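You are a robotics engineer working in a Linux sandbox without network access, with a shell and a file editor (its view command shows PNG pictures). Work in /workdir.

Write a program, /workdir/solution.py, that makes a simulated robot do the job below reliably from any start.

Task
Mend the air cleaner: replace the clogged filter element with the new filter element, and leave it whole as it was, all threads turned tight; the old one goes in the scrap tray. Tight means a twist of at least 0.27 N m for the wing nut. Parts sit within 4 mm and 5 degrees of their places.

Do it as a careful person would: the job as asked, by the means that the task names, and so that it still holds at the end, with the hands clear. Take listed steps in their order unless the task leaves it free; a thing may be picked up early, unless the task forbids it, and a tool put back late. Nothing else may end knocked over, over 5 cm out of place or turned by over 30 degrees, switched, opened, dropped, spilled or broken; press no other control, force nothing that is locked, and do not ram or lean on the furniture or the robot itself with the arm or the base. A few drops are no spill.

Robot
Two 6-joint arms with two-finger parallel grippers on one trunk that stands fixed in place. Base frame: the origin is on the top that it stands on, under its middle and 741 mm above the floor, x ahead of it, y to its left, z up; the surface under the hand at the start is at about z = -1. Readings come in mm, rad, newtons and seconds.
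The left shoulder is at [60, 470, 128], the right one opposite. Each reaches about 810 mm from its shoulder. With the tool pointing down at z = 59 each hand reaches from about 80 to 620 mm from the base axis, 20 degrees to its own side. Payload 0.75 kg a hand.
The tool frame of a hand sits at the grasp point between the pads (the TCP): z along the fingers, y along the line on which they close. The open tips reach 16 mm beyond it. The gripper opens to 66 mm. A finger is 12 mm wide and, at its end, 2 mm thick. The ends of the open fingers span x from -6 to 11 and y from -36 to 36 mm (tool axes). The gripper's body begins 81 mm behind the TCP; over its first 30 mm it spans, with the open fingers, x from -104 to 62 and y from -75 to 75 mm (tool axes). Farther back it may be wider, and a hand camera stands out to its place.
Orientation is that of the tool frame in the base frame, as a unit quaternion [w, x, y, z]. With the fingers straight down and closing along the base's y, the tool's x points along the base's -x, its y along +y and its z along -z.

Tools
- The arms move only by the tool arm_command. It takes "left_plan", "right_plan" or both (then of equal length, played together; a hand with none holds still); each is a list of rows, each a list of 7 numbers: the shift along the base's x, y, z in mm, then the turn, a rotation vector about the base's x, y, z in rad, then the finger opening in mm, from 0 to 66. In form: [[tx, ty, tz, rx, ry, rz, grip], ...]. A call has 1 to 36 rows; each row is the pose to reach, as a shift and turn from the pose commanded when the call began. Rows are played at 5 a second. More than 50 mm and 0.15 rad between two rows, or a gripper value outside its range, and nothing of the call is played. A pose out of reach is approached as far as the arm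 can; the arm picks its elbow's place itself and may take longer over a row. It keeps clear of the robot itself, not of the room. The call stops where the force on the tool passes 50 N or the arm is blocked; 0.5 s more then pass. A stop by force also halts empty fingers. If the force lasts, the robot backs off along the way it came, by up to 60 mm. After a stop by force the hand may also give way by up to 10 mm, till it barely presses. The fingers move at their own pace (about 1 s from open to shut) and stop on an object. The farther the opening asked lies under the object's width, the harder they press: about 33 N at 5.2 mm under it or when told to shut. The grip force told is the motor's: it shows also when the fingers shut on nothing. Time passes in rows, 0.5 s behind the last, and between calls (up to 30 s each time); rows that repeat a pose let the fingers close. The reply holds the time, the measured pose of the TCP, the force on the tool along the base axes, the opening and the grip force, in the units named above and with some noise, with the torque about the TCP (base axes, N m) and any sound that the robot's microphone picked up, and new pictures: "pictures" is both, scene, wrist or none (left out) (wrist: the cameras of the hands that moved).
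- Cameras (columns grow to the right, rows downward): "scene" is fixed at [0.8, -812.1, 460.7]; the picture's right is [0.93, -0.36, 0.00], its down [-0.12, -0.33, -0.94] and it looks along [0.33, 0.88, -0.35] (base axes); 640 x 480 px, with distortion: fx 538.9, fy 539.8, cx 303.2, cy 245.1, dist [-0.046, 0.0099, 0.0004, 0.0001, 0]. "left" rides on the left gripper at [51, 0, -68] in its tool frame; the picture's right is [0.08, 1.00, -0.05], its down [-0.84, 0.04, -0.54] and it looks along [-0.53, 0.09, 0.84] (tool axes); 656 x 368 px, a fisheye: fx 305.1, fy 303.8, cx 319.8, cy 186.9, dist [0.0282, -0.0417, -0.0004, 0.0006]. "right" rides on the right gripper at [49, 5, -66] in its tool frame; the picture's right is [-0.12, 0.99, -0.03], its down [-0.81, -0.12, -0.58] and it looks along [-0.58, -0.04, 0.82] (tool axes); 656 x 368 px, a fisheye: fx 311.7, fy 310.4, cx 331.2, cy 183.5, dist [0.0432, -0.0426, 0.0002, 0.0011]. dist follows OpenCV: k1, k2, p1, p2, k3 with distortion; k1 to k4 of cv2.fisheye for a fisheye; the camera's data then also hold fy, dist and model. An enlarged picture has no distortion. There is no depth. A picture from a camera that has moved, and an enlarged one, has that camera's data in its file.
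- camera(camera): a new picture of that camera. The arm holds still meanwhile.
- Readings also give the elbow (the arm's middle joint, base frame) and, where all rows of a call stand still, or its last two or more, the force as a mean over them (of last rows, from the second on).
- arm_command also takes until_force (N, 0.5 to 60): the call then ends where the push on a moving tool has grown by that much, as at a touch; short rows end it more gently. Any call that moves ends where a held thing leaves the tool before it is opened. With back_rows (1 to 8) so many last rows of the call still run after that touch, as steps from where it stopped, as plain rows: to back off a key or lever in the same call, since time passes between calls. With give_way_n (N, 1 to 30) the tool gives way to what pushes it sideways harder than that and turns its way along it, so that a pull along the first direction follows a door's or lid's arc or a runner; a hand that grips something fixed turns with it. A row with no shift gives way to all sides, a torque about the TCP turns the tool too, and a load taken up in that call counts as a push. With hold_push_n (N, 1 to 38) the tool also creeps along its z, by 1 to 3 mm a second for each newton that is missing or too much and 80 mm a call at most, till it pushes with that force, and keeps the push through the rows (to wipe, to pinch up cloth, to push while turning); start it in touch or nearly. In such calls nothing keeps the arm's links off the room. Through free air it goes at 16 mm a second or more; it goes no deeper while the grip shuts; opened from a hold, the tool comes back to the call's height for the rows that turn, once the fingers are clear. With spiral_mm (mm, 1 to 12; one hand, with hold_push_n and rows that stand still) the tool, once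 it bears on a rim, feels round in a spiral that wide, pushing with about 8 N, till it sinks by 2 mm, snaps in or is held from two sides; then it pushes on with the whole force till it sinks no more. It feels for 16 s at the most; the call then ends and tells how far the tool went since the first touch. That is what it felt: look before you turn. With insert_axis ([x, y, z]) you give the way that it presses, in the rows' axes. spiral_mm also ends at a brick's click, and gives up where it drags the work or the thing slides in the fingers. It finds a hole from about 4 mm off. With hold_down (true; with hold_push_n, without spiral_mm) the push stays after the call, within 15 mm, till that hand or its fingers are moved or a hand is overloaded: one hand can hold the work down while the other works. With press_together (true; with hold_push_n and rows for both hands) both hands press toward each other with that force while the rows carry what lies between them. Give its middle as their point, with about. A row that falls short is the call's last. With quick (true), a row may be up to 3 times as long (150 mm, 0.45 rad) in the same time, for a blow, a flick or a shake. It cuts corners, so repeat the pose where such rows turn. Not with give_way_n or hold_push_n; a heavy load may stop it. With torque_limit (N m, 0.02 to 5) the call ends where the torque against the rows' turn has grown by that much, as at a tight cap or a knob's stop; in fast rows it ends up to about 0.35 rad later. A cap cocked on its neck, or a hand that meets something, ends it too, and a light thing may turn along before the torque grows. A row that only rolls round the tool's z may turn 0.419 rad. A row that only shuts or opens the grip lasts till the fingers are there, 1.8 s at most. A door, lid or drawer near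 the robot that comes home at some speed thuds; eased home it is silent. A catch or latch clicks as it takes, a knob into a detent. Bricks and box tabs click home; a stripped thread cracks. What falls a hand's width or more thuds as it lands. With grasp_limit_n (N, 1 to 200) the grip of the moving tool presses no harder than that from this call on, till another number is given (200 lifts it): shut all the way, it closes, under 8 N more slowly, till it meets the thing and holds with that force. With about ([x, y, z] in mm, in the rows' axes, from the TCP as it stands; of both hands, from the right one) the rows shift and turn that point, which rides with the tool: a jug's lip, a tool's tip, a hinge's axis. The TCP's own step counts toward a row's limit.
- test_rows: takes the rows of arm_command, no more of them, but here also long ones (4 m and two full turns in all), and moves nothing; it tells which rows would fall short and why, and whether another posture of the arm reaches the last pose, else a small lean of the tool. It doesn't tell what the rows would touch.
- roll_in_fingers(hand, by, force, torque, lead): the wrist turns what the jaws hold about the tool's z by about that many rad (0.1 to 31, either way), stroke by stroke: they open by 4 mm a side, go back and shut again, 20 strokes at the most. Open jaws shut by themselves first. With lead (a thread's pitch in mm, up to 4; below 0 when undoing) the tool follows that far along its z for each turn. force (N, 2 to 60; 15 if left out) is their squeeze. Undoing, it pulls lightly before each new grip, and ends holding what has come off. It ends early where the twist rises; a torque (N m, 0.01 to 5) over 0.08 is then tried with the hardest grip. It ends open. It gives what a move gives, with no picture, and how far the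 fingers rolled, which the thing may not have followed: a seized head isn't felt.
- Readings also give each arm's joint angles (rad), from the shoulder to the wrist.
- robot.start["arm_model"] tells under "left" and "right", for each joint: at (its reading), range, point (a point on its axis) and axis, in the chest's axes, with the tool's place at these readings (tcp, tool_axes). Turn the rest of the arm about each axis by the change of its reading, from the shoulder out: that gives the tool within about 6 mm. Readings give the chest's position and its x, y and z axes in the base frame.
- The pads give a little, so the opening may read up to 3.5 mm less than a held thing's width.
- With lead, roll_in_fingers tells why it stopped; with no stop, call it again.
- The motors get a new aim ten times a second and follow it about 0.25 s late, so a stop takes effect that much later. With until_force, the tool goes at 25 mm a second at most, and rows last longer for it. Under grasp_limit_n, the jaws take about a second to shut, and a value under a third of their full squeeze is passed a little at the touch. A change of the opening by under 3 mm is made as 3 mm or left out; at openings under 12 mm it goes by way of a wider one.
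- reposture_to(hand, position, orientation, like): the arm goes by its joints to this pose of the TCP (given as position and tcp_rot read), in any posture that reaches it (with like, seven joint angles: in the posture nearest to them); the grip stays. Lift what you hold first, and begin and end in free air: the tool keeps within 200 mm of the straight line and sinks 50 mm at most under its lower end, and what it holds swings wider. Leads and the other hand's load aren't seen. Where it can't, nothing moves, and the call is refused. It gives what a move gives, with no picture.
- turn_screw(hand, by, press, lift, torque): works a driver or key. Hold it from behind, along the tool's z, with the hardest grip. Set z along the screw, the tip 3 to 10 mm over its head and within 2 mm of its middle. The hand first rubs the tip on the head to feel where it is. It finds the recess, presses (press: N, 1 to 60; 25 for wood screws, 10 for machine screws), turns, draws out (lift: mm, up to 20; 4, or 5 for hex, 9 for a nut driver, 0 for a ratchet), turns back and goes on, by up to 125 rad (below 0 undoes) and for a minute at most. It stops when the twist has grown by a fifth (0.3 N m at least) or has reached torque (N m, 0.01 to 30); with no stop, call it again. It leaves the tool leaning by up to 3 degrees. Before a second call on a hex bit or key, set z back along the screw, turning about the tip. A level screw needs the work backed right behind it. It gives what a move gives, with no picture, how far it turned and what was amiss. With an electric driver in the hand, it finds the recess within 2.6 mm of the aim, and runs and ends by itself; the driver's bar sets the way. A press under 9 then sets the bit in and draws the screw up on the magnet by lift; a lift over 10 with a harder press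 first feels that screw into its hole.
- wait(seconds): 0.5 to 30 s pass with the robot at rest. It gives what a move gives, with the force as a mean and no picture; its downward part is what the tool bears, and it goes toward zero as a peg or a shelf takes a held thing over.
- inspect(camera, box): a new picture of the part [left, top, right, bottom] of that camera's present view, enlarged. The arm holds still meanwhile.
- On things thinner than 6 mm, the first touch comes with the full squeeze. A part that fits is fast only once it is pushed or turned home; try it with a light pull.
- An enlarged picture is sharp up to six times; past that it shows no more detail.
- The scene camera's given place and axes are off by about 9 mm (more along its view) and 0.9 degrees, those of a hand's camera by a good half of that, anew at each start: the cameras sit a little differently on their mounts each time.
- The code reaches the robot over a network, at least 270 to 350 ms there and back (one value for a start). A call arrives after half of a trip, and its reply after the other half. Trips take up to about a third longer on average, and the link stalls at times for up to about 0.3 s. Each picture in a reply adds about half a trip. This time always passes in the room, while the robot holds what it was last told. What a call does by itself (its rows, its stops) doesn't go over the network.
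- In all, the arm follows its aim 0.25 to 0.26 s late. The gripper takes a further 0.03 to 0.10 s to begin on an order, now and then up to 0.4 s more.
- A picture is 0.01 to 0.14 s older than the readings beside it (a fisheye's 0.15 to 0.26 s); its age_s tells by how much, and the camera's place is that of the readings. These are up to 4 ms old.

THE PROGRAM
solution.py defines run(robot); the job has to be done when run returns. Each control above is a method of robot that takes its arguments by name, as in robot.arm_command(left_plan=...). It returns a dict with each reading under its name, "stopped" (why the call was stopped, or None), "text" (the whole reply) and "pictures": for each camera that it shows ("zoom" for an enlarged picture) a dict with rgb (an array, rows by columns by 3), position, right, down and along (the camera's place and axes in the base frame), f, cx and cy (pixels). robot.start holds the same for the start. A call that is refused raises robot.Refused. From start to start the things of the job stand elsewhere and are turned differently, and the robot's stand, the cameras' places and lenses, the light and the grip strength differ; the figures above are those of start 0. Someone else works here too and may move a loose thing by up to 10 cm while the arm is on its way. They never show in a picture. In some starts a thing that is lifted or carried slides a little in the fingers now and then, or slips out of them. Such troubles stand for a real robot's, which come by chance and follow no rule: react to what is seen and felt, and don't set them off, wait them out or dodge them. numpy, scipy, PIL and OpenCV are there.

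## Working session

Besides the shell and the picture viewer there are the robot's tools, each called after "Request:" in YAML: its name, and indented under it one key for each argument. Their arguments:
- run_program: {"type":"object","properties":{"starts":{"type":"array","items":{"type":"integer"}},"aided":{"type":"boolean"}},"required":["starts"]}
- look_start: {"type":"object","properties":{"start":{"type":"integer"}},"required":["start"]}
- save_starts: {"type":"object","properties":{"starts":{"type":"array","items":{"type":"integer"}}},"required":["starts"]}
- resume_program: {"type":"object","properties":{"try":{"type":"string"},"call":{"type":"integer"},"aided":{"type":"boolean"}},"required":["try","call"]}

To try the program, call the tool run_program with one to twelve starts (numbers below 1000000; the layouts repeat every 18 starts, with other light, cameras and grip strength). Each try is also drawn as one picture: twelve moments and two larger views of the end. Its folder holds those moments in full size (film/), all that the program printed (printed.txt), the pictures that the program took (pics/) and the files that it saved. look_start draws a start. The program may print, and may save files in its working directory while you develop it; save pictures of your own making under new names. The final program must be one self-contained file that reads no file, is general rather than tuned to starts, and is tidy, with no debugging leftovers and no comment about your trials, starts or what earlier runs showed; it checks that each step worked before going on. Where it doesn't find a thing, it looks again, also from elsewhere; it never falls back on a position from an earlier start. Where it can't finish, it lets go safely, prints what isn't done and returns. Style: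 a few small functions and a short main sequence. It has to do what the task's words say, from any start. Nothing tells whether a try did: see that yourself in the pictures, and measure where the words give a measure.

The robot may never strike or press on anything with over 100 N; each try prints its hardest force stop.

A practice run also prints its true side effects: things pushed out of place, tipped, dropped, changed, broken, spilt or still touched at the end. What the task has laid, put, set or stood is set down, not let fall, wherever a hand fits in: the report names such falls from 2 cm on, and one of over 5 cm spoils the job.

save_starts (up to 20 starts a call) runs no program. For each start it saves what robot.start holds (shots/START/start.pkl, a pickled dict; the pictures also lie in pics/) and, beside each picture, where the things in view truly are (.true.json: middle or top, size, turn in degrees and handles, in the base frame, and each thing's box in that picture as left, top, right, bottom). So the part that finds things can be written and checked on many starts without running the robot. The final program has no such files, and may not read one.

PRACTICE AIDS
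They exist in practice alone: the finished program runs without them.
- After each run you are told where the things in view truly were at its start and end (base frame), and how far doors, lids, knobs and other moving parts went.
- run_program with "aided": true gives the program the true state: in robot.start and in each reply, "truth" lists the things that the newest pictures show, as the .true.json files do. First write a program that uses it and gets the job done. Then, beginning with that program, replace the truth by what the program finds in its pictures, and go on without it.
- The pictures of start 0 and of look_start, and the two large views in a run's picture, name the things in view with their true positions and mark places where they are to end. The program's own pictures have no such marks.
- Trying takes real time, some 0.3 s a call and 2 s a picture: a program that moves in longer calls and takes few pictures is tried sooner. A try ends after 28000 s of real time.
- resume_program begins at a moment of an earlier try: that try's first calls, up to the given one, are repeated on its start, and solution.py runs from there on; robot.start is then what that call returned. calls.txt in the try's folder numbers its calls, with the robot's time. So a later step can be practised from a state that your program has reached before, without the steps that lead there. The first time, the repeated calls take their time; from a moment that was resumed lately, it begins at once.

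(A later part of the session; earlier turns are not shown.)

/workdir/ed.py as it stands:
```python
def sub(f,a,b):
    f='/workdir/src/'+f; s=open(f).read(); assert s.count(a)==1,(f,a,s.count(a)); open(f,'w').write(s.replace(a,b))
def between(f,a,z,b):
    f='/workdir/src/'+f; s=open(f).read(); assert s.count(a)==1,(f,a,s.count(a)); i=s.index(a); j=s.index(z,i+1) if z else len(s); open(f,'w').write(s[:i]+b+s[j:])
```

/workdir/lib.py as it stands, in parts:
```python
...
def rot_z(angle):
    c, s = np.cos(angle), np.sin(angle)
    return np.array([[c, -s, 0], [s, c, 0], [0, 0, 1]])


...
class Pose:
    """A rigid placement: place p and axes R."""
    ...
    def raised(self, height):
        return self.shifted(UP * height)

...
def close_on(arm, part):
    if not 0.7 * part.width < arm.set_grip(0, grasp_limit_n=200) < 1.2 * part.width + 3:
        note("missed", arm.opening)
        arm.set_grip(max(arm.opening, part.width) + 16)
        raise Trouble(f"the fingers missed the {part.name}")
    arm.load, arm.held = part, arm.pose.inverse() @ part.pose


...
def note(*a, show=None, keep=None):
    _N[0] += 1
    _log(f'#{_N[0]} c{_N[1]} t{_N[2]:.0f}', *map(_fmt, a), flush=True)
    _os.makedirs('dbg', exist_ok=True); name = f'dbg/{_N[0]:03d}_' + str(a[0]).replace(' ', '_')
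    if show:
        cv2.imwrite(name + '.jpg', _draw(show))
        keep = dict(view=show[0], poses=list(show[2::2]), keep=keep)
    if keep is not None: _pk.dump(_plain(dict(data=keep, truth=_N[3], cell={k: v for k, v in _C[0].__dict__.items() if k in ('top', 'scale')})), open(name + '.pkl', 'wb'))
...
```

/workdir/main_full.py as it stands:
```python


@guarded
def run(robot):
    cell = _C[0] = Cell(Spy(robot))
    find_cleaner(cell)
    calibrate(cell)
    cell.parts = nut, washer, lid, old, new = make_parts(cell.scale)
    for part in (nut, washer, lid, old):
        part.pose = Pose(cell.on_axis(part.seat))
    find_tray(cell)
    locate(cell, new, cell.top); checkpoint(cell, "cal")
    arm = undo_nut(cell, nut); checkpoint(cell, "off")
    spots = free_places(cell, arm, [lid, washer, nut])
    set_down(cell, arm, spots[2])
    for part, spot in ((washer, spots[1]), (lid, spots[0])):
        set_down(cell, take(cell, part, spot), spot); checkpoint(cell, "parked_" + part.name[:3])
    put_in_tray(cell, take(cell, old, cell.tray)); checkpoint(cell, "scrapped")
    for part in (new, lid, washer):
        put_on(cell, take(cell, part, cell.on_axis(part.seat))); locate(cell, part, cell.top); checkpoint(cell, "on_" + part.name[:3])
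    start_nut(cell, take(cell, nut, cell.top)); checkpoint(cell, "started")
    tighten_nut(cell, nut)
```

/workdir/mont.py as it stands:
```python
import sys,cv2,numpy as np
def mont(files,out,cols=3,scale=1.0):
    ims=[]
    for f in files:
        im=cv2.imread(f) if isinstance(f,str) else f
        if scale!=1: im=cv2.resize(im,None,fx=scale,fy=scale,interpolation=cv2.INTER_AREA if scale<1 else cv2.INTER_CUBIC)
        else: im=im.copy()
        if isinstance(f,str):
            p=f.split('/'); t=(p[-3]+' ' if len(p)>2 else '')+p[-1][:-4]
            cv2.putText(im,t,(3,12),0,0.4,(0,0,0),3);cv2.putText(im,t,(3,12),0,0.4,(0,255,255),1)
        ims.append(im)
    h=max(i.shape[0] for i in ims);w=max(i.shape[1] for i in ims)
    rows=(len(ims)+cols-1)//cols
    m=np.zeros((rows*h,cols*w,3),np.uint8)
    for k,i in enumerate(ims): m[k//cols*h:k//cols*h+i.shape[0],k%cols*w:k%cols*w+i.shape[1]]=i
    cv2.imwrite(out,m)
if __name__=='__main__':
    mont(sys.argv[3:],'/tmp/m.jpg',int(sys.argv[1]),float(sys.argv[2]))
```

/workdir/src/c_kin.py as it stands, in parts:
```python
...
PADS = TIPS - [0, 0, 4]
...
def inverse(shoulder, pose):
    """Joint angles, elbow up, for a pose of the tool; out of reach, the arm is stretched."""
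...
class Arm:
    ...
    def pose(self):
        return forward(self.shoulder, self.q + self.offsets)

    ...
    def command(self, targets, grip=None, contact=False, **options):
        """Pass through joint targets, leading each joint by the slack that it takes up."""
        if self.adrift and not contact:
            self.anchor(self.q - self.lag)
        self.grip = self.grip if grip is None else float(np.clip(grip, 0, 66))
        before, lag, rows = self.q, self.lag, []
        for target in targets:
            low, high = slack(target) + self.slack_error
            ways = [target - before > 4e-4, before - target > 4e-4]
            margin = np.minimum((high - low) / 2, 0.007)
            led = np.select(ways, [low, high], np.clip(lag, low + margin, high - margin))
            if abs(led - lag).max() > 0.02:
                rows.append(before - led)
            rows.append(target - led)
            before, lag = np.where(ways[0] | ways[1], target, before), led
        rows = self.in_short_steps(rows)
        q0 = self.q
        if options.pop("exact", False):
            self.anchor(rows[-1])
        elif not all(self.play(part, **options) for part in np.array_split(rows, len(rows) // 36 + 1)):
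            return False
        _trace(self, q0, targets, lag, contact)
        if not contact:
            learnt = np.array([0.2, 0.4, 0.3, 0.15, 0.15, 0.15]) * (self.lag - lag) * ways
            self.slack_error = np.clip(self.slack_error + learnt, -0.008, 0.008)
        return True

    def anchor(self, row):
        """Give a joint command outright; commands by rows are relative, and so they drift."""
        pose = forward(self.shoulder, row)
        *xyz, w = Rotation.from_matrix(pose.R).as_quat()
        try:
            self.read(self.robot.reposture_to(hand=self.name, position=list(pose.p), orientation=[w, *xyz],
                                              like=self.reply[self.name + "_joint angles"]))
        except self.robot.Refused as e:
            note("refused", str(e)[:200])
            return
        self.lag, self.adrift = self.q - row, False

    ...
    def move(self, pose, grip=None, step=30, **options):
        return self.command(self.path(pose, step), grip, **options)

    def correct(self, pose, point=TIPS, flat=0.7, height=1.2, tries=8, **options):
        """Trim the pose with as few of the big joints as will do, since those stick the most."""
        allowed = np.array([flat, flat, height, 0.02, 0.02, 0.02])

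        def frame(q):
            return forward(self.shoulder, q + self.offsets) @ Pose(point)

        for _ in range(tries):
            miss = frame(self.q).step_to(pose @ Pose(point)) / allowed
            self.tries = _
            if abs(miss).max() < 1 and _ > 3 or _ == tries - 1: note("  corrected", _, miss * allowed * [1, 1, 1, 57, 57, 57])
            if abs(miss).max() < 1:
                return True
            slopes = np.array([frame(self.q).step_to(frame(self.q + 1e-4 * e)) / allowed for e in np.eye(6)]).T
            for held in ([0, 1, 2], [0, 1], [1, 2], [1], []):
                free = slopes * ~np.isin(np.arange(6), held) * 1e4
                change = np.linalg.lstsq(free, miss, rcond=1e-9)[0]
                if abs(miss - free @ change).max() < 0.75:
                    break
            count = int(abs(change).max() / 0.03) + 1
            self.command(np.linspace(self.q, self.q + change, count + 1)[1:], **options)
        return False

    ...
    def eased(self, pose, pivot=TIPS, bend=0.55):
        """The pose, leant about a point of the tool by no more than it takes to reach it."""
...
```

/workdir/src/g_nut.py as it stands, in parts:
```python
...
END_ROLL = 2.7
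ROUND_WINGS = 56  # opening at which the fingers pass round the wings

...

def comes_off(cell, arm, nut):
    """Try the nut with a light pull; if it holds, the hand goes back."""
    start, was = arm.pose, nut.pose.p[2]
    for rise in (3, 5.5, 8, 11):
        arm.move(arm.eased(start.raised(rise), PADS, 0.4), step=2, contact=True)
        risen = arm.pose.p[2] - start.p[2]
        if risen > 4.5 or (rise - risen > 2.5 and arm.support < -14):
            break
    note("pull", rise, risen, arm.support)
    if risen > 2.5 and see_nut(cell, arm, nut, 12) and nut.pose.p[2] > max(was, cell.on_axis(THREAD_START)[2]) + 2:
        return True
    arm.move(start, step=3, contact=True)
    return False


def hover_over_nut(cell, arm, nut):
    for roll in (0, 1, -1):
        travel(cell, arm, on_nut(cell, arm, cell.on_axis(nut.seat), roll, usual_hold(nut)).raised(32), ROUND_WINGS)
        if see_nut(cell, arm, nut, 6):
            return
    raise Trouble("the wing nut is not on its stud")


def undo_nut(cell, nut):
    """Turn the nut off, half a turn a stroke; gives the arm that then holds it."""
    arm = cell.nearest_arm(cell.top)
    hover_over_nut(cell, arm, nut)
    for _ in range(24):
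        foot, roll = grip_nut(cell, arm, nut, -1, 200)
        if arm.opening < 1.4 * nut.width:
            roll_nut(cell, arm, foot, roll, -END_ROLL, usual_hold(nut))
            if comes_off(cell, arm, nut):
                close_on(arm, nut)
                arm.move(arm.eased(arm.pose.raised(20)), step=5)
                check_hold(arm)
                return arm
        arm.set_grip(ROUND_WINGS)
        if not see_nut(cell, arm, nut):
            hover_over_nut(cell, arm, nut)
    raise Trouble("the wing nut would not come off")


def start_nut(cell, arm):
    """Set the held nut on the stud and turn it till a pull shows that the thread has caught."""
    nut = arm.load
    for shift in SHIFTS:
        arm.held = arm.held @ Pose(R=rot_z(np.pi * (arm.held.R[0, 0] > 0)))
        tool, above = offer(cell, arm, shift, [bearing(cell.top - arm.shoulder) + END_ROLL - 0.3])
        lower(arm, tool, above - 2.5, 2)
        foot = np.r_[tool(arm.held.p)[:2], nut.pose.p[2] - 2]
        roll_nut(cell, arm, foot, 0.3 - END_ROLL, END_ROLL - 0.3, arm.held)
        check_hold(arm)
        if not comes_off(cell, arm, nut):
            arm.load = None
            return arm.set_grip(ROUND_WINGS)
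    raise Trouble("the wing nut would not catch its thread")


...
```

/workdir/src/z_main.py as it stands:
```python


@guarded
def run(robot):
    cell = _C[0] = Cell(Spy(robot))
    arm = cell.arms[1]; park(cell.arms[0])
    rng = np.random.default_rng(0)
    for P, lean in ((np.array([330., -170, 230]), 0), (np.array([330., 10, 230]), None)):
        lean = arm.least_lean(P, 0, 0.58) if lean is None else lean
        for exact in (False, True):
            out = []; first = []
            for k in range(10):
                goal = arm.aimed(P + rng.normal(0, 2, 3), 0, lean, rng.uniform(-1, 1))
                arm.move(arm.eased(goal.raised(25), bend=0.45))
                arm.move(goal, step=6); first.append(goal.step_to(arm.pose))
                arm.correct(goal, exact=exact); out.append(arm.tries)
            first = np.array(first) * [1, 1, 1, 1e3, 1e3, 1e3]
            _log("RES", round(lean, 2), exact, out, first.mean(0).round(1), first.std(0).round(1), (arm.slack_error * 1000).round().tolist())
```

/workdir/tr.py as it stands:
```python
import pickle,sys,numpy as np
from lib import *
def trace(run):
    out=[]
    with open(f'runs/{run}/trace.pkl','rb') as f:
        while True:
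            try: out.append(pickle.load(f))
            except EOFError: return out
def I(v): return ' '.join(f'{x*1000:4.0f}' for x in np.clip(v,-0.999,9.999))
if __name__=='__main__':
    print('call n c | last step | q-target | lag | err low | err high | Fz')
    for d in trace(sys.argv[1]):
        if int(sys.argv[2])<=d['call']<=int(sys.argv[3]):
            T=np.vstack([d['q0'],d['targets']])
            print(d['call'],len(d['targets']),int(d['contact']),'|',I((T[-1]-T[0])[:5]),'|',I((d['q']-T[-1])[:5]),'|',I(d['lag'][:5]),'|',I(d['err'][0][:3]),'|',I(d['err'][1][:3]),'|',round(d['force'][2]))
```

```bash
cd /workdir && python3 - <<'E'
from ed import *
sub('c_kin.py','''        if options.pop("exact", False):
            self.anchor(rows[-1])
        elif not all(''','''        if not all(''')
sub('c_kin.py','''self.tries = _
            if abs''','if abs')
sub('c_kin.py','''            self.anchor(self.q - self.lag)
''','''            self.anchor()
''')
sub('c_kin.py','''    def anchor(self, row):
        """Give a joint command outright; commands by rows are relative, and so they drift."""
''','''    def anchor(self):
        """Give the present command outright; commands by rows are relative, and so they drift."""
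        row = self.q - self.lag
''')
sub('c_kin.py','''            self.command(np.linspace(self.q, self.q + change, count + 1)[1:], **options)
''','''            if not self.command(np.linspace(self.q, self.q + change, count + 1)[1:]):
                break
''')
sub('c_kin.py','tries=8, **options):','tries=8):')
between('g_nut.py','def comes_off','def hover_over_nut','''def comes_off(arm, nut):
    """Try the gripped nut with a light pull, and lift it clear of the stud if it gives."""
    start, arm.load = arm.pose, None
    for rise in (7, 24):
        arm.move(arm.eased(start.raised(rise), PADS, 0.45), step=3, contact=True)
        note("pull", rise, arm.pose.p[2] - start.p[2], arm.support, arm.opening)
        if arm.pose.p[2] < start.p[2] + 3 or arm.opening < 0.7 * nut.width:
            return False
    arm.load, arm.held = nut, start.inverse() @ nut.pose
    return True


''')
sub('g_nut.py','''            if comes_off(cell, arm, nut):
                close_on(arm, nut)
                arm.move(arm.eased(arm.pose.raised(20)), step=5)
''','''            nut.pose = Pose(nut.pose.p, rot_z(arm.pose.yaw))
            if comes_off(arm, nut):
''')
sub('g_nut.py','''        if not comes_off(cell, arm, nut):
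            arm.load = None
''','''        if not comes_off(arm, nut):
''')
sub('g_nut.py','ROUND_WINGS = 56','ROUND_WINGS = 60')
E
cp main_full.py src/z_main.py; sh build.sh
cat > lg.sh <<'E'
#!/bin/sh
# lg.sh RUN FROMPATTERN [N]
sed -n "/${2:-.}/,\$p" /workdir/runs/$1/log.txt | grep -v "^  File\|^    [a-z~^ ]\|^Traceback\|^$" | sed 's/  */ /g; s/\[ /[/g; s/ \]/]/g; s/^#[0-9]* //; s/ t[0-9]* / /' | awk '/^ truth/{sub(/ truth [a-z ]*/," T");printf "%s",$0;next}{printf "\n%s",$0}' | cut -c1-190 | tail -${3:-400}; echo
E
chmod +x lg.sh
```

```text
(no output)
```

Request:
run_program:
  starts: [13,5,7,16]
  aided: true

```text
start 13: the program ran to its end; ended at 383 s after 182 calls; force stops 0; side effects: none; picture: runs/018_start13/film.png
truly, at the start (base frame, mm): new filter element middle [291.0, 294.0, 13.0], turned -26.0 degrees; air cleaner lid middle [271.0, -44.0, 123.0], turned -101.0 degrees; sealing washer middle [271.0, -44.0, 142.0], turned -101.0 degrees; wing nut middle [271.0, -44.0, 158.0], turned -101.0 degrees; clogged filter element middle [271.0, -44.0, 94.0], turned -101.0 degrees; scrap top [155.0, -241.0, -6.0], turned -94.0 degrees; scrap tray middle [155.0, -241.0, 6.0], turned -94.0 degrees; air cleaner leaflet middle [500.0, -346.0, 129.0], turned -100.0 degrees
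truly, at the end (base frame, mm): new filter element middle [291.0, 294.0, 13.0], turned -26.0 degrees; air cleaner lid middle [271.0, -45.0, 123.0], turned -100.0 degrees; sealing washer middle [271.0, -45.0, 142.0], turned -96.0 degrees; wing nut middle [274.0, -397.0, 1.0], turned -170.0 degrees; clogged filter element middle [271.0, -44.0, 94.0], turned -101.0 degrees; scrap top [155.0, -241.0, -6.0], turned -94.0 degrees; scrap tray middle [155.0, -241.0, 6.0], turned -94.0 degrees; air cleaner leaflet middle [500.0, -346.0, 129.0], turned -100.0 degrees
FAILED Trouble('a place is out of reach')

start 5: the program ran to its end; ended at 817 s after 476 calls; force stops 0; side effects: ac washer is still touched; picture: runs/018_start5/film.png
truly, at the start (base frame, mm): new filter element middle [361.0, -309.0, 15.0], turned -83.0 degrees; air cleaner lid middle [399.0, 26.0, 120.0], turned -94.0 degrees; sealing washer middle [399.0, 26.0, 138.0], turned -94.0 degrees; wing nut middle [399.0, 26.0, 153.0], turned -112.0 degrees; clogged filter element middle [399.0, 26.0, 92.0], turned -94.0 degrees; scrap top [387.0, 379.0, -2.0], turned -90.0 degrees; scrap tray middle [387.0, 379.0, 11.0], turned -90.0 degrees; air cleaner leaflet middle [641.0, -74.0, 125.0], turned -84.0 degrees
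truly, at the end (base frame, mm): new filter element middle [399.0, 27.0, 92.0], turned 18.0 degrees; air cleaner lid middle [400.0, 26.0, 120.0], turned -92.0 degrees; sealing washer middle [406.0, 25.0, 166.0], turned -20.0 degrees; wing nut middle [282.0, 557.0, 4.0], turned -149.0 degrees; clogged filter element middle [392.0, 377.0, 19.0], turned -4.0 degrees; scrap top [388.0, 379.0, -2.0], turned -90.0 degrees; air cleaner leaflet middle [641.0, -74.0, 125.0], turned -84.0 degrees; scrap tray middle [388.0, 379.0, 11.0], turned -90.0 degrees
FAILED Trouble('the sealing washer would not go onto its seat')

start 7: the program ran to its end; ended at 604 s after 304 calls; force stops 0; side effects: none; picture: runs/018_start7/film.png
truly, at the start (base frame, mm): new filter element middle [373.0, -368.0, 22.0], turned -1.0 degrees; air cleaner lid middle [384.0, -88.0, 135.0], turned -91.0 degrees; sealing washer middle [384.0, -88.0, 154.0], turned -91.0 degrees; wing nut middle [384.0, -88.0, 170.0], turned 16.0 degrees; clogged filter element middle [384.0, -88.0, 105.0], turned -91.0 degrees; scrap top [372.0, 229.0, 4.0], turned -97.0 degrees; scrap tray middle [372.0, 229.0, 15.0], turned -97.0 degrees
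truly, at the end (base frame, mm): new filter element middle [416.0, -283.0, 22.0], turned 0.0 degrees; air cleaner lid middle [173.0, -127.0, 14.0], turned -76.0 degrees; sealing washer middle [201.0, -282.0, 5.0], turned -83.0 degrees; wing nut middle [286.0, -496.0, 11.0], turned 170.0 degrees; clogged filter element middle [373.0, 223.0, 26.0], turned -91.0 degrees; scrap top [372.0, 229.0, 4.0], turned -97.0 degrees; air cleaner leaflet middle [695.0, -304.0, 130.0], turned -92.0 degrees; scrap tray middle [372.0, 229.0, 15.0], turned -97.0 degrees
FAILED Trouble('the fingers missed the new element')

start 16: the program ran to its end; ended at 808 s after 423 calls; force stops 0; side effects: none; picture: runs/018_start16/film.png
truly, at the start (base frame, mm): new filter element middle [215.0, -268.0, 19.0], turned -7.0 degrees; air cleaner lid middle [313.0, -126.0, 131.0], turned -101.0 degrees; sealing washer middle [313.0, -126.0, 150.0], turned -101.0 degrees; wing nut middle [313.0, -126.0, 166.0], turned -101.0 degrees; clogged filter element middle [313.0, -126.0, 102.0], turned -101.0 degrees; scrap top [359.0, 216.0, 1.0], turned -113.0 degrees; air cleaner leaflet middle [537.0, -349.0, 123.0], turned -113.0 degrees; scrap tray middle [359.0, 216.0, 13.0], turned -113.0 degrees
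truly, at the end (base frame, mm): new filter element middle [313.0, -126.0, 102.0], turned 12.0 degrees; air cleaner lid middle [312.0, -125.0, 131.0], turned -101.0 degrees; sealing washer middle [312.0, -126.0, 150.0], turned -106.0 degrees; wing nut middle [400.0, -659.0, 8.0], turned -38.0 degrees; clogged filter element middle [361.0, 218.0, 23.0], turned -52.0 degrees; scrap top [359.0, 216.0, 1.0], turned -113.0 degrees; air cleaner leaflet middle [537.0, -349.0, 123.0], turned -113.0 degrees; scrap tray middle [359.0, 216.0, 13.0], turned -113.0 degrees
FAILED Trouble('the wing nut was not found')
```

```bash
cd /workdir && for s in 13 5 7 16; do echo "$s: $(grep -h ' pull ' runs/018_start$s/log.txt | awk '{printf "%s/%s/%s ",$5,$6,$7}')"; grep -h "refused\|  !" runs/018_start$s/log.txt | cut -c1-160| head -5; done; ./lg.sh 018_start5 "CHECKPOINT off"; tail -14 runs/018_start13/log.txt | grep File | awk '{print $NF}' | tr '\n' ' '
```

```text
13: 7/0.37/-25.5 7/1.38/-26.5 7/1.3/-24.2 7/2.77/-25.4 7/0.58/-26.6 7/0.11/-23.6 7/2.18/-26.5 7/-0.0/-20.5 7/0.0/-19.2 7/2.97/-8.1 7/3.69/-8.1 24/22.37/-8.1 
5: 7/0.09/-6.7 7/-0.06/-12.1 7/0.09/-7.4 7/0.1/-8.1 7/-0.09/-12.3 7/0.06/-10.5 7/0.11/-7.7 7/6.4/-7.6 24/23.7/-10.1 
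7: 7/0.37/-6.3 7/0.2/-9.8 7/0.27/-13.6 7/0.16/-13.3 7/0.16/-15.0 7/0.26/-9.2 7/0.33/-9.1 7/0.27/-13.1 7/0.26/-14.6 7/0.25/-12.9 7/0.24/-13.4 7/5.09/-7.1 24/24.0/-9.4 
16: 7/1.56/-29.1 7/4.61/-24.7 24/18.67/1.3 7/4.05/-24.2 24/23.16/1.1 7/4.71/-23.9 24/20.02/0.7 7/2.48/-23.8 7/1.91/-23.5 7/2.22/-23.8 7/1.56/-23.2 7/1.09/-23.2 7/1.74/-20.0 7/6.83/-7.7 24/21.87/-7.5 
  ! c76 t148 stopped in row 6 (right hand): the held thing left the tool; the commanded pose is now the measured one
  ! c86 t174 stopped in row 6 (right hand): the held thing left the tool; the commanded pose is now the measured one
  ! c96 t200 stopped in row 5 (right hand): the held thing left the tool; the commanded pose is now the measured one

CHECKPOINT off call 124
c129 free lid [188. 50. -5.77] 20.81
c129 free sealing washer [260. 194. -5.77] 26.23
c129 free wing nut [284. 562. -5.77] 26.91
c129 places
c132 held wing nut 0.62 13.0 [-6.69 0.65 24.33] [-1.31 -0.06 1.39 0.01 5.08 0.66] T[290.0, 560.0, 44.0] yaw -152.0 tilt 18 [28.0, 60.0]
c142 lowered -12.0 -8.69 21.3 5.2
c152 measured sealing washer 0.49 [397.61 27.62 133.13] [0.03 0.43 -0.64] 1.02 T[400.0, 26.0, 138.0] yaw -21.0 tilt 0 [133.0, 142.0]
c152 grasp sealing washer left lean 0.15 cost 2.43 [-0.93 0.64 0.89 0.01 1.43 -0.02]
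c158 held sealing washer 0.72 25.2 [2.54 0.09 20.19] [-1.64 -0.03 1.25 0.24 -3.8 -0.] T[400.0, 26.0, 169.0] yaw -22.0 tilt 0 [164.0, 173.0]
c163 held sealing washer 0.72 25.2 [2.48 0.09 20.27] [-0.07 -0. 0.08 0.18 -0.24 -0.] T[263.0, 194.0, 31.0] yaw -21.0 tilt 5 [25.0, 37.0]
c170 lowered -4.5 -1.7 13.0 2.7
CHECKPOINT parked_sea call 174
c179 measured lid 0.67 [396.71 26.45 105.87] [-0.87 -0.74 0.08] 0.3 T[398.0, 26.0, 120.0] yaw -93.0 tilt 0 [106.0, 133.0]
c179 grasp lid left lean 0.2 cost 2.28 [-0.93 0.61 0.98 0.01 1.33 -0.02]
c186 held lid 0.64 46.2 [9.11 0.14 30.89] [0.18 -0.08 0.27 0.01 -0.99 -0.] T[398.0, 27.0, 177.0] yaw -93.0 tilt 0 [163.0, 191.0]
c191 held lid 0.74 46.2 [8.98 0.08 30.75] [-0.13 -0.06 -0.13 -0.27 -0.05 -0.] T[192.0, 49.0, 38.0] yaw -112.0 tilt 1 [24.0, 53.0]
c199 lowered -7.0 -1.48 13.2 -2.4
CHECKPOINT parked_lid call 203
c208 measured clogged element 0.53 [398.1 26.91 71.73] [0.52 -0.28 0.33] 1.43 T[399.0, 26.0, 92.0] yaw -94.0 tilt 0 [71.0, 113.0]
c208 grasp clogged element left lean 0.0 cost 0.29 [-0.99 0.57 1.13 -0. 1.39 0.96]
c216 held clogged element 0.55 16.0 [4.22 54.32 39.24] [-0.44 -0.21 -0.8 0.66 -0.24 -0.] T[399.0, 27.0, 180.0] yaw -93.0 tilt 0 [158.0, 201.0]
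c220 tray now [384.5 381. 26.23]
c223 held clogged element 0.61 15.8 [4.1 54.43 39.06] [-0.12 0.11 -0.19 -0.02 -0.13 0.] T[390.0, 378.0, 80.0] yaw -4.0 tilt 1 [58.0, 102.0]
c242 lowered -4.5 -0.2 11.6 2.6
CHECKPOINT scrapped call 246
c253 measured new element 0.91 [360.75 -308.51 -7.34] [-0.19 0.19 0.07] 0.09 T[361.0, -309.0, 15.0] yaw -83.0 tilt 0 [-6.0, 36.0]
c253 grasp new element right lean 0.0 cost 3.06 [0.64 0.15 2.08 0.02 0.92 -0.01]
c261 held new element 0.66 16.6 [4.69 -53.87 36.98] [1.09 -0.18 -2.12 -0.54 -1.49 0.] T[360.0, -309.0, 43.0] yaw -83.0 tilt 0 [21.0, 64.0]
c266 held new element 0.54 16.6 [4.54 -54.3 37.31] [-0.14 -0.43 0.33 0.15 -0.08 0.] T[400.0, 23.0, 195.0] yaw 17.0 tilt 8 [162.0, 229.0]
c272 corrected 4 [-0.68 0.16 -0.41 -0.16 -0.04 -0.3]
c279 lowered -2.94 2.98 18.8 -1.3
c280 held new element 0.58 16.6 [3.59 -54.41 38.18] [-0.96 -0.11 0.87 -0.53 -0.72 0.] T[399.0, 28.0, 93.0] yaw 18.0 tilt 0 [71.0, 114.0]
c280 put on new element [-0.01 1.62 2.08] 0.94
c290 measured new element 0.79 [397.59 28.43 71.85] [0.02 -0.38 -1.63] 0.33 T[399.0, 28.0, 92.0] yaw 18.0 tilt 0 [71.0, 113.0]
CHECKPOINT on_new call 290
c295 measured lid 0.97 [189.94 45.75 -7.7] [0.67 -0.6 -0.46] 0.32 T[192.0, 45.0, 7.0] yaw -112.0 tilt 0 [-6.0, 21.0]
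c295 grasp lid left lean 0.2 cost 2.21 [-1.28 0.35 1.83 0.02 0.74 -0.04]
c301 held lid 0.75 46.2 [8.55 -0. 30.57] [0.06 0.21 -0.41 0.06 -0.48 -0.] T[192.0, 47.0, 33.0] yaw -113.0 tilt 1 [18.0, 48.0]
c306 held lid 0.66 46.2 [8.91 0.04 30.87] [0.37 0.04 0.3 0.04 -0.43 0.] T[399.0, 25.0, 188.0] yaw -92.0 tilt 1 [173.0, 203.0]
c323 lowered 9.8 16.18 13.4 -3.8
c324 held lid 0.71 46.2 [9. -0.03 30.85] [0.09 -0.07 -0.02 -0.08 -0.12 -0.] T[401.0, 25.0, 137.0] yaw -92.0 tilt 1 [122.0, 151.0]
c324 put on lid [0.13 -0.2 16.18] 0.54
c327 held lid 0.63 46.2 [8.87 0.05 30.83] [-0.13 0.08 -0.02 0.09 0.16 0.] T[401.0, 26.0, 187.0] yaw -92.0 tilt 1 [173.0, 202.0]
c349 lowered -2.7 -0.26 16.9 -7.7
c350 held lid 0.66 46.2 [8.46 0.03 30.59] [-0.41 -0.02 -0.24 -0.18 -0.46 -0.] T[400.0, 25.0, 120.0] yaw -92.0 tilt 0 [106.0, 133.0]
c350 put on lid [0.42 -0.28 0.05] 0.79
c359 measured lid 0.78 [398.76 26.52 105.79] [0.76 -0.38 -0.05] 0.21 T[400.0, 26.0, 120.0] yaw -92.0 tilt 0 [106.0, 133.0]
CHECKPOINT on_lid call 359
c364 measured sealing washer 0.64 [260.07 193.69 -7.67] [-0.77 0.83 -0.2] 2.08 T[263.0, 192.0, -2.0] yaw -21.0 tilt 0 [-6.0, 3.0]
c364 grasp sealing washer left lean 0.2 cost 2.03 [-0.94 0.1 2.27 -0.01 0.52 -0.03]
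c370 held sealing washer 0.06 25.2 [4.99 -3.64 18.55] [-1.42 0.07 -0.76 0.03 1.22 0.] T[263.0, 189.0, 27.0] yaw -20.0 tilt 1 [23.0, 32.0]
c375 held sealing washer 0.06 25.2 [5.42 -3.78 19.44] [-0.99 -0.07 0.13 -0.15 0.29 -0.] T[403.0, 28.0, 166.0] yaw -21.0 tilt 2 [161.0, 172.0]
c383 lowered 6.32 13.96 20.1 -1.6
c384 held sealing washer 0.09 25.2 [6.32 -3.97 17.73] [-0.09 -0.26 -1.58 -0.2 1.67 0.] T[404.0, 26.0, 153.0] yaw -20.0 tilt 1 [148.0, 158.0]
c384 put on sealing washer [1.54 -1.84 13.96] 1.15
c387 held sealing washer 0.06 25.2 [5.06 -3.74 19.19] [-1.35 -0.04 -0.12 -0.01 -0.49 0.] T[403.0, 27.0, 169.0] yaw -21.0 tilt 2 [164.0, 174.0]
c395 lowered 8.82 13.91 19.6 5.3
c396 held sealing washer 0.05 25.2 [6.16 -3.78 19.03] [-0.26 -0.08 -0.29 -0.06 0.64 -0.] T[404.0, 27.0, 153.0] yaw -21.0 tilt 1 [148.0, 158.0]
c396 put on sealing washer [0.67 -1.3 13.91] 0.73
c399 held sealing washer 0.06 25.2 [5.16 -3.63 17.95] [-1.26 0.08 -1.37 0.03 -0.2 -0.] T[403.0, 28.0, 171.0] yaw -20.0 tilt 2 [165.0, 176.0]
c407 lowered 6.32 14.06 21.8 -5.0
c408 held sealing washer 0.12 25.2 [5.95 -3.46 17.63] [-0.46 0.25 -1.68 -0.17 1.87 -0.] T[402.0, 29.0, 153.0] yaw -21.0 tilt 1 [149.0, 158.0]
c408 put on sealing washer [-1.12 1.39 14.06] 1.04
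c411 held sealing washer 0.06 25.2 [5.27 -3.96 19.55] [-1.14 -0.25 0.24 -0.07 -0.05 -0.] T[403.0, 28.0, 169.0] yaw -21.0 tilt 2 [164.0, 174.0]
c418 lowered 8.82 14.01 19.9 -2.6
c419 held sealing washer 0.05 25.2 [6.17 -3.71 18.54] [-0.24 -0. -0.77 0.02 -1.16 0.] T[405.0, 27.0, 153.0] yaw -20.0 tilt 1 [148.0, 158.0]
c419 put on sealing washer [1.5 -0.92 14.01] 0.68
c422 held sealing washer 0.03 25.2 [5.22 -3.65 18.77] [-1.19 0.06 -0.54 0.02 0.63 0.] T[403.0, 28.0, 174.0] yaw -20.0 tilt 2 [169.0, 179.0]
c431 lowered 6.32 14.06 18.9 -9.4
c432 held sealing washer 0.06 25.2 [6.01 -3.79 18.34] [-0.41 -0.09 -0.97 -0.07 1.31 -0.] T[405.0, 28.0, 153.0] yaw -21.0 tilt 1 [149.0, 158.0]
c432 put on sealing washer [2.04 0.21 14.06] 1.09
c435 held sealing washer 0.05 25.2 [5.08 -3.66 19.08] [-1.34 0.05 -0.23 0.03 -0.01 -0.] T[402.0, 28.0, 170.0] yaw -21.0 tilt 2 [165.0, 175.0]
c442 lowered 8.82 12.94 18.4 6.3
c443 held sealing washer 0.06 25.2 [5.44 -3.78 18.6] [-0.97 -0.07 -0.71 -0.04 0.37 0.] T[401.0, 25.0, 152.0] yaw -20.0 tilt 1 [147.0, 157.0]
c443 put on sealing washer [-2.28 -2.35 12.94] 0.52
c446 held sealing washer 0.06 25.2 [5.33 -3.71 18.58] [-1.08 0. -0.73 0. 0.97 0.] T[403.0, 28.0, 171.0] yaw -20.0 tilt 2 [166.0, 176.0]
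c456 corrected 8 [-0.24 -0.29 -0.06 0.03 -0.04 0.01]
c461 lowered 8.82 14.0 18.6 -3.4
c462 held sealing washer 0.05 25.2 [5.51 -3.75 18.67] [-0.9 -0.04 -0.64 -0.01 -0.62 -0.] T[401.0, 30.0, 153.0] yaw -21.0 tilt 1 [148.0, 158.0]
c462 put on sealing washer [-2.57 2.58 14.] 0.58
c465 held sealing washer 0.05 25.2 [5.17 -3.83 18.86] [-1.24 -0.12 -0.45 -0.07 0.52 -0.] T[403.0, 27.0, 171.0] yaw -20.0 tilt 2 [166.0, 176.0]
c474 lowered 6.32 13.99 13.8 -0.7
c475 held sealing washer 0.11 25.2 [5.9 -3.97 18.58] [-0.51 -0.27 -0.73 0.06 1.46 0.] T[406.0, 24.0, 153.0] yaw -21.0 tilt 1 [148.0, 158.0]
c475 put on sealing washer [3.02 -4.01 13.99] 1.04
<run_path>.Trouble: the sealing washer would not go onto its seat

take locate look_closely eased 
```

```bash
cd /workdir && python3 tr.py 018_start5 360 371; for s in 5 13 7 16; do ./lg.sh 018_start$s | grep "held wing\|measured wing"; done; python3 mont.py 5 0.45 runs/018_start{5,13,7,16}/dbg/*held_wing*.jpg runs/018_start16/dbg/*measured_wing*.jpg
```

```text
call n c | last step | q-target | lag | err low | err high | Fz
360 9 0 |  -25 -503  853    1 -107 |    1    3   -7    2    3 |    4   36   -9   -1    4 |   -2    2    1 |    0    2    6 | 4
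361 7 0 |   -1  170  311   -2 -479 |   -0   -3   -1   -1    5 |   -1   -0   -4   -1   10 |   -2    2   -2 |    0    3    6 | 5
363 14 0 |    0    3    1    1   -5 |    1    0    3    3   -5 |    1    2   -0    3    1 |   -2    1   -2 |    0    3    6 | 5
365 7 0 |    3 -106  183  -13 -305 |    3    0   -1   -6    2 |   -2   32   -4   -3    7 |   -2    1   -1 |    0    3    6 | -2
366 7 0 |   -3   75   36    4 -112 |    1   -3   -0    3    3 |    4   -2   -3    1    9 |   -1    1   -1 |    0    3    6 | 11
369 7 1 |   -6  -65  -32  -13  103 |   -2   -0  -12  -11   14 |   -3   31   10  -13    9 |   -1   -0   -1 |    1    3    6 | -8
c124 held wing nut 0.62 13.0 [-5.38 0.7 22.94] [-8.32 0.41 2.36 0.71 -4.3 -0.43] T[397.0, 30.0, 184.0] yaw -79.0 tilt 13 [170.0, 199.0]
c132 held wing nut 0.62 13.0 [-6.69 0.65 24.33] [-1.31 -0.06 1.39 0.01 5.08 0.66] T[290.0, 560.0, 44.0] yaw -152.0 tilt 18 [28.0, 60.0]
c150 held wing nut 0.66 13.7 [2.98 -0.25 18.88] [-1.12 0.07 2.18 0.32 0.57 -1.1] T[270.0, -46.0, 185.0] yaw 39.0 tilt 0 [174.0, 196.0]
c158 held wing nut 0.66 13.7 [3.38 -0.2 17.93] [0.39 0.05 -0.94 -0.04 -0.06 0.23] T[272.0, -397.0, 35.0] yaw -170.0 tilt 0 [24.0, 46.0]
c161 held wing nut 0.42 13.9 [-1.49 -0.86 17.09] [-5.52 -0.94 0.16 7.55 -28.66 -27.82] T[385.0, -89.0, 200.0] yaw 24.0 tilt 0 [189.0, 211.0]
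c169 held wing nut 0.41 13.9 [-7.92 -1. 25.57] [-6.44 -0.14 8.48 -0.03 0.12 0.23] T[296.0, -498.0, 44.0] yaw 170.0 tilt 31 [25.0, 64.0]
c156 held wing nut 0.64 13.8 [-7.19 -0.76 23.01] [-9.68 -0.43 6.02 1.03 -21.73 -2.93] T[313.0, -127.0, 195.0] yaw -150.0 tilt 1 [184.0, 206.0]
c164 held wing nut 0.47 13.8 [-10.21 -1.19 26.37] [-3.03 -0.43 3.36 -16.09 -10.7 30.52] T[404.0, -663.0, 44.0] yaw -43.0 tilt 24 [26.0, 62.0]
c423 measured wing nut 0.41 [400.32 -656.5 -4.3] [-3.69 5.39 4.17] 0.09 T[400.0, -659.0, 8.0] yaw -38.0 tilt 0 [-3.0, 19.0]
```

View /tmp/m.jpg

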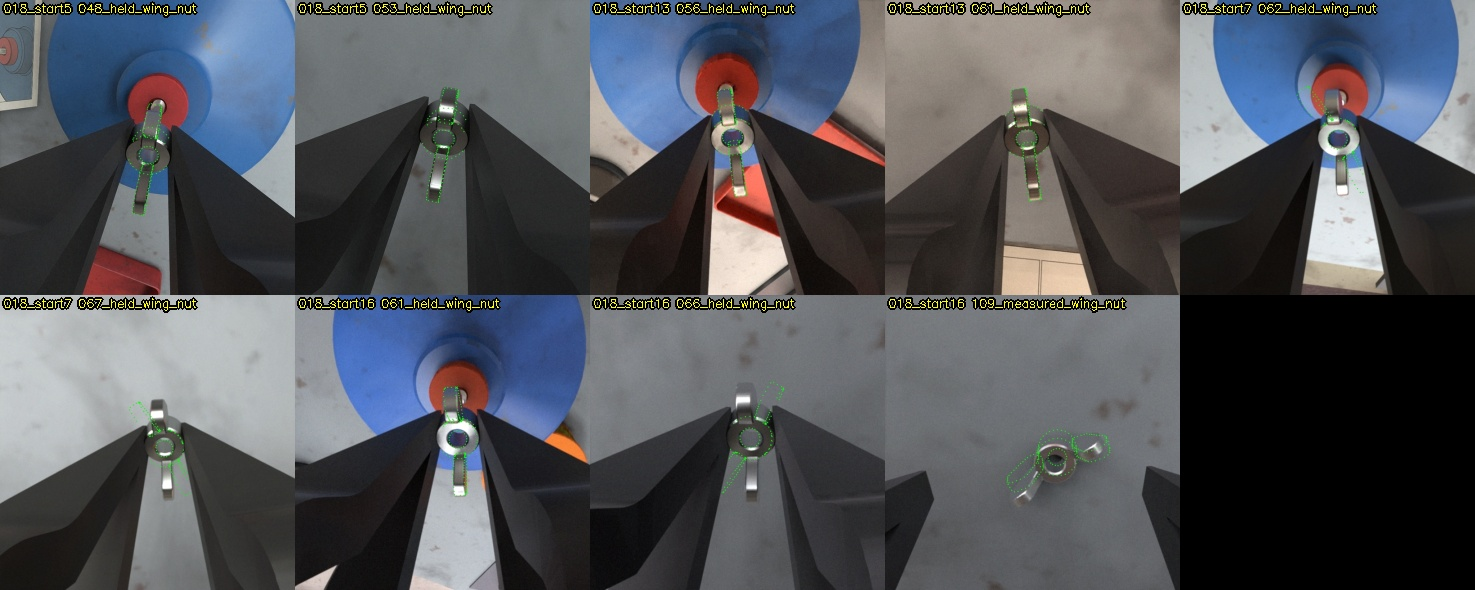

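```bash
cd /workdir && ./lg.sh 018_start13 "CHECKPOINT off"; tail -12 runs/018_start13/log.txt | grep -v "~\|\^" | cut -c1-150; ./lg.sh 018_start7 "CHECKPOINT parked_lid"; ./lg.sh 018_start16 "CHECKPOINT parked_lid"; python3 tr.py 018_start7 290 305
```

```text
CHECKPOINT off call 150
c155 free lid [260. -598. -6.46] 21.03
c155 free sealing washer [444. -718. -6.46] 29.03
c155 free wing nut [276. -398. -6.46] 11.58
c155 places
c158 held wing nut 0.66 13.7 [3.38 -0.2 17.93] [0.39 0.05 -0.94 -0.04 -0.06 0.23] T[272.0, -397.0, 35.0] yaw -170.0 tilt 0 [24.0, 46.0]
c166 lowered -7.0 -3.25 25.9 4.7
c176 measured sealing washer 0.45 [275.65 -45.17 139.99] [0.73 0.08 0.45] 2.61 T[271.0, -45.0, 142.0] yaw -96.0 tilt 0 [137.0, 147.0]
c180 spotted sealing washer [273.5 232.55 -6.46] 0.09
c182 spotted sealing washer [343.42 248.81 -6.46] 0.39
<run_path>.Trouble: a place is out of reach

  File "solution.py", line 1006, in take
    arm = locate(cell, part, goal)
  File "solution.py", line 979, in locate
    if look_closely(cell, arm, part, place):
  File "solution.py", line 954, in look_closely
    travel(cell, arm, arm.eased(arm.aimed(aim, back, 0, roll), UP * back, 0.7), 66)
  File "solution.py", line 606, in eased
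    raise Trouble("a place is out of reach")
<run_path>.Trouble: a place is out of reach


CHECKPOINT parked_lid call 244
c250 measured clogged element 0.6 [383.91 -84.25 87.6] [0.25 -1.17 1.09] 0.59 T[384.0, -88.0, 105.0] yaw -91.0 tilt 0 [83.0, 128.0]
c250 grasp clogged element left lean 0.4 cost 2.37 [-1.01 0.73 0.83 0.15 1.22 -0.53]
c259 held clogged element 0.63 17.7 [16.35 -58.11 42.11] [0.4 -0.4 0.04 0.22 0.23 -0.] T[385.0, -86.0, 197.0] yaw -90.0 tilt 7 [163.0, 231.0]
c263 tray now [365.58 229.62 36.74]
c266 held clogged element 0.63 17.7 [16.15 -58.13 42.08] [-0.2 -0.02 -0.03 -0.01 -0.11 -0.] T[369.0, 225.0, 89.0] yaw -90.0 tilt 0 [66.0, 111.0]
c287 lowered -9.5 -4.45 13.2 1.9
CHECKPOINT scrapped call 291
c298 measured new element 0.98 [377.27 -363.23 1.81] [0.3 -0.01 -0.09] 0.09 T[373.0, -368.0, 22.0] yaw -1.0 tilt 0 [0.0, 44.0]
c298 grasp new element right lean 0.0 cost 0.0 [0.14 0.12 2.09 -0.01 0.97 0.01]
c303 missed 0.0
<run_path>.Trouble: the fingers missed the new element


CHECKPOINT parked_lid call 236
c242 measured clogged element 0.71 [316.04 -123.5 84.05] [0.04 -0.72 0.86] 0.58 T[313.0, -126.0, 102.0] yaw -101.0 tilt 0 [80.0, 124.0]
c242 grasp clogged element left lean 0.4 cost 2.61 [-1.17 0.75 0.81 -0.25 1.24 0.59]
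c252 corrected 7 [-0.71 0.99 -5.76 -0.27 -0.31 0.34]
c258 held clogged element 0.62 16.6 [18.17 57.2 43.15] [-0.43 0.14 -0.38 0.14 -0. 0.] T[313.0, -123.0, 185.0] yaw -102.0 tilt 7 [152.0, 217.0]
c262 tray now [360.24 223.4 33.6]
c265 held clogged element 0.76 16.6 [18.35 57.63 43.69] [0.18 0.43 0.54 -0.06 0.27 -0.] T[358.0, 219.0, 83.0] yaw -52.0 tilt 1 [60.0, 107.0]
c285 lowered -7.0 -3.0 11.3 -2.2
CHECKPOINT scrapped call 289
c296 measured new element 0.89 [218.06 -263.3 -0.07] [0.26 -0. 0.04] 0.46 T[215.0, -268.0, 19.0] yaw -7.0 tilt 0 [-3.0, 42.0]
c296 grasp new element right lean 0.0 cost 0.04 [0.73 -0.16 2.44 -0.08 0.88 0.28]
c304 held new element 0.65 17.6 [2.76 58. 41.52] [-1.49 0.17 0.63 -0. -0.91 0.] T[216.0, -268.0, 47.0] yaw -8.0 tilt 0 [24.0, 70.0]
c309 held new element 0.74 17.6 [2.71 58.04 41.49] [-0.04 0.04 -0.03 0.13 -0.02 -0.] T[315.0, -125.0, 207.0] yaw 12.0 tilt 1 [184.0, 230.0]
c318 lowered -2.39 0.23 12.9 -3.8
c319 held new element 0.61 17.6 [2.35 58.07 41.49] [-0.37 0.03 0. -0.27 -0.42 0.] T[313.0, -126.0, 102.0] yaw 12.0 tilt 0 [80.0, 124.0]
c319 put on new element [0. 1.22 0.22] 0.82
c328 measured new element 0.92 [315.96 -122.41 83.62] [-0.05 -0.85 0.2] 0.27 T[313.0, -126.0, 102.0] yaw 12.0 tilt 0 [80.0, 124.0]
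CHECKPOINT on_new call 328
c333 measured lid 0.94 [277.19 -575.28 -0.01] [-1.01 0.26 1.84] 0.61 T[276.0, -578.0, 12.0] yaw 179.0 tilt 0 [-3.0, 26.0]
c333 grasp lid right lean 0.0 cost 0.02 [-0.41 -0.12 2.44 -0.1 0.83 0.03]
c339 held lid 0.89 47.7 [2.8 0.21 33.57] [-0.89 0.1 1.12 0. 0.18 0.] T[277.0, -579.0, 38.0] yaw 180.0 tilt 0 [23.0, 53.0]
c344 held lid 0.88 47.7 [2.75 0.21 33.56] [-0.05 -0. -0.01 -0.1 0.02 0.] T[313.0, -125.0, 200.0] yaw -101.0 tilt 1 [185.0, 215.0]
c367 lowered -3.06 -0.51 16.0 1.7
c368 held lid 0.79 47.7 [2.78 0.25 33.54] [0.03 0.04 -0.02 0.03 0.2 -0.] T[312.0, -126.0, 131.0] yaw -101.0 tilt 0 [117.0, 146.0]
c368 put on lid [-0.44 0.74 -0.49] 0.2
c376 measured lid 0.85 [315.64 -122.54 119.68] [0.08 -0.5 0.62] 0.44 T[312.0, -126.0, 131.0] yaw -101.0 tilt 0 [117.0, 146.0]
CHECKPOINT on_lid call 376
c381 measured sealing washer 0.8 [284.02 -390.53 -0.87] [-0.54 -0.53 1.94] 2.21 T[281.0, -395.0, 2.0] yaw -139.0 tilt 0 [-3.0, 7.0]
c381 grasp sealing washer right lean 0.0 cost 0.03 [0.4 -0.09 2.48 -0.14 0.75 -0.]
c387 held sealing washer 0.76 27.1 [1.76 0.15 19.09] [-1.12 -0.05 1.48 -0.34 -3.37 0.] T[283.0, -393.0, 31.0] yaw -138.0 tilt 1 [26.0, 36.0]
c392 held sealing washer 0.8 27.1 [1.7 0.15 19.22] [-0.06 -0.01 0.13 -0.18 -0.55 0.] T[312.0, -126.0, 185.0] yaw -108.0 tilt 5 [178.0, 191.0]
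c408 lowered -5.24 -2.17 15.0 -6.2
c409 held sealing washer 0.48 27.0 [1.86 0.24 18.12] [0.16 0.09 -1.1 -0.08 -1.46 -0.] T[312.0, -126.0, 150.0] yaw -107.0 tilt 0 [146.0, 155.0]
c409 put on sealing washer [0.44 0.53 -1.07] 1.79
c417 measured sealing washer 0.77 [315.85 -122.69 148.82] [-0.59 -0.44 0.75] 0.96 T[312.0, -126.0, 150.0] yaw -106.0 tilt 0 [146.0, 155.0]
CHECKPOINT on_sea call 417
c423 measured wing nut 0.41 [400.32 -656.5 -4.3] [-3.69 5.39 4.17] 0.09 T[400.0, -659.0, 8.0] yaw -38.0 tilt 0 [-3.0, 19.0]
<run_path>.Trouble: the wing nut was not found

call n c | last step | q-target | lag | err low | err high | Fz
291 10 0 |   -0 -111  -87    6  199 |   -3   -2    7   15   -5 |   -2   35   17    9   -8 |   -1    0    2 |    2    8   -5 | -8
292 10 0 |   -0 -120 -344    0  464 |    3   -3    4   -1   -2 |    3   33   16   -2   -5 |   -1    0    2 |    2    7   -3 | -6
293 9 0 |   84 -563   61    2  670 |    0   -9    9   -0   -4 |   -4    7   22    3   -8 |   -1    0    2 |    2    6   -2 | -5
294 10 0 | -122  665 -122    5 -289 |    0    2    5   -2   -9 |    8    1   19   -2   -2 |    0   -1    0 |    5    4   -1 | -5
295 3 0 |   -0   29  154    2 -180 |   -0    3   -5    4    2 |    3    3   -7    1    7 |    0   -0    0 |    5    4    0 | 5
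297 14 0 |    0   -3    5   -4   -2 |   -1   -0    0   -4   -1 |    2   34   -3   -1    0 |    0    1   -1 |    5    4    0 | 0
299 3 0 |   -0  -31 -158    0  189 |   -1   -3    4    1   -3 |    1   31   19    1   -8 |    0    1   -1 |    5    4    0 | -8
300 9 0 | -172    6   -8    3    6 |   -2    1   -6   -0    9 |    5    2   10   -0    4 |    0    1   -1 |    5    3    2 | -7
301 7 0 |    2  132  331    0 -466 |    1    1   -7   -2    8 |    3    2  -11   -2   14 |    0    1   -1 |    5    3   -0 | 5
302 7 0 |   -1   55   52    2 -109 |   -1    1    0   -3   -1 |    2    3   -5   -3    6 |    0    2   -4 |    5    3   -0 | 6
```

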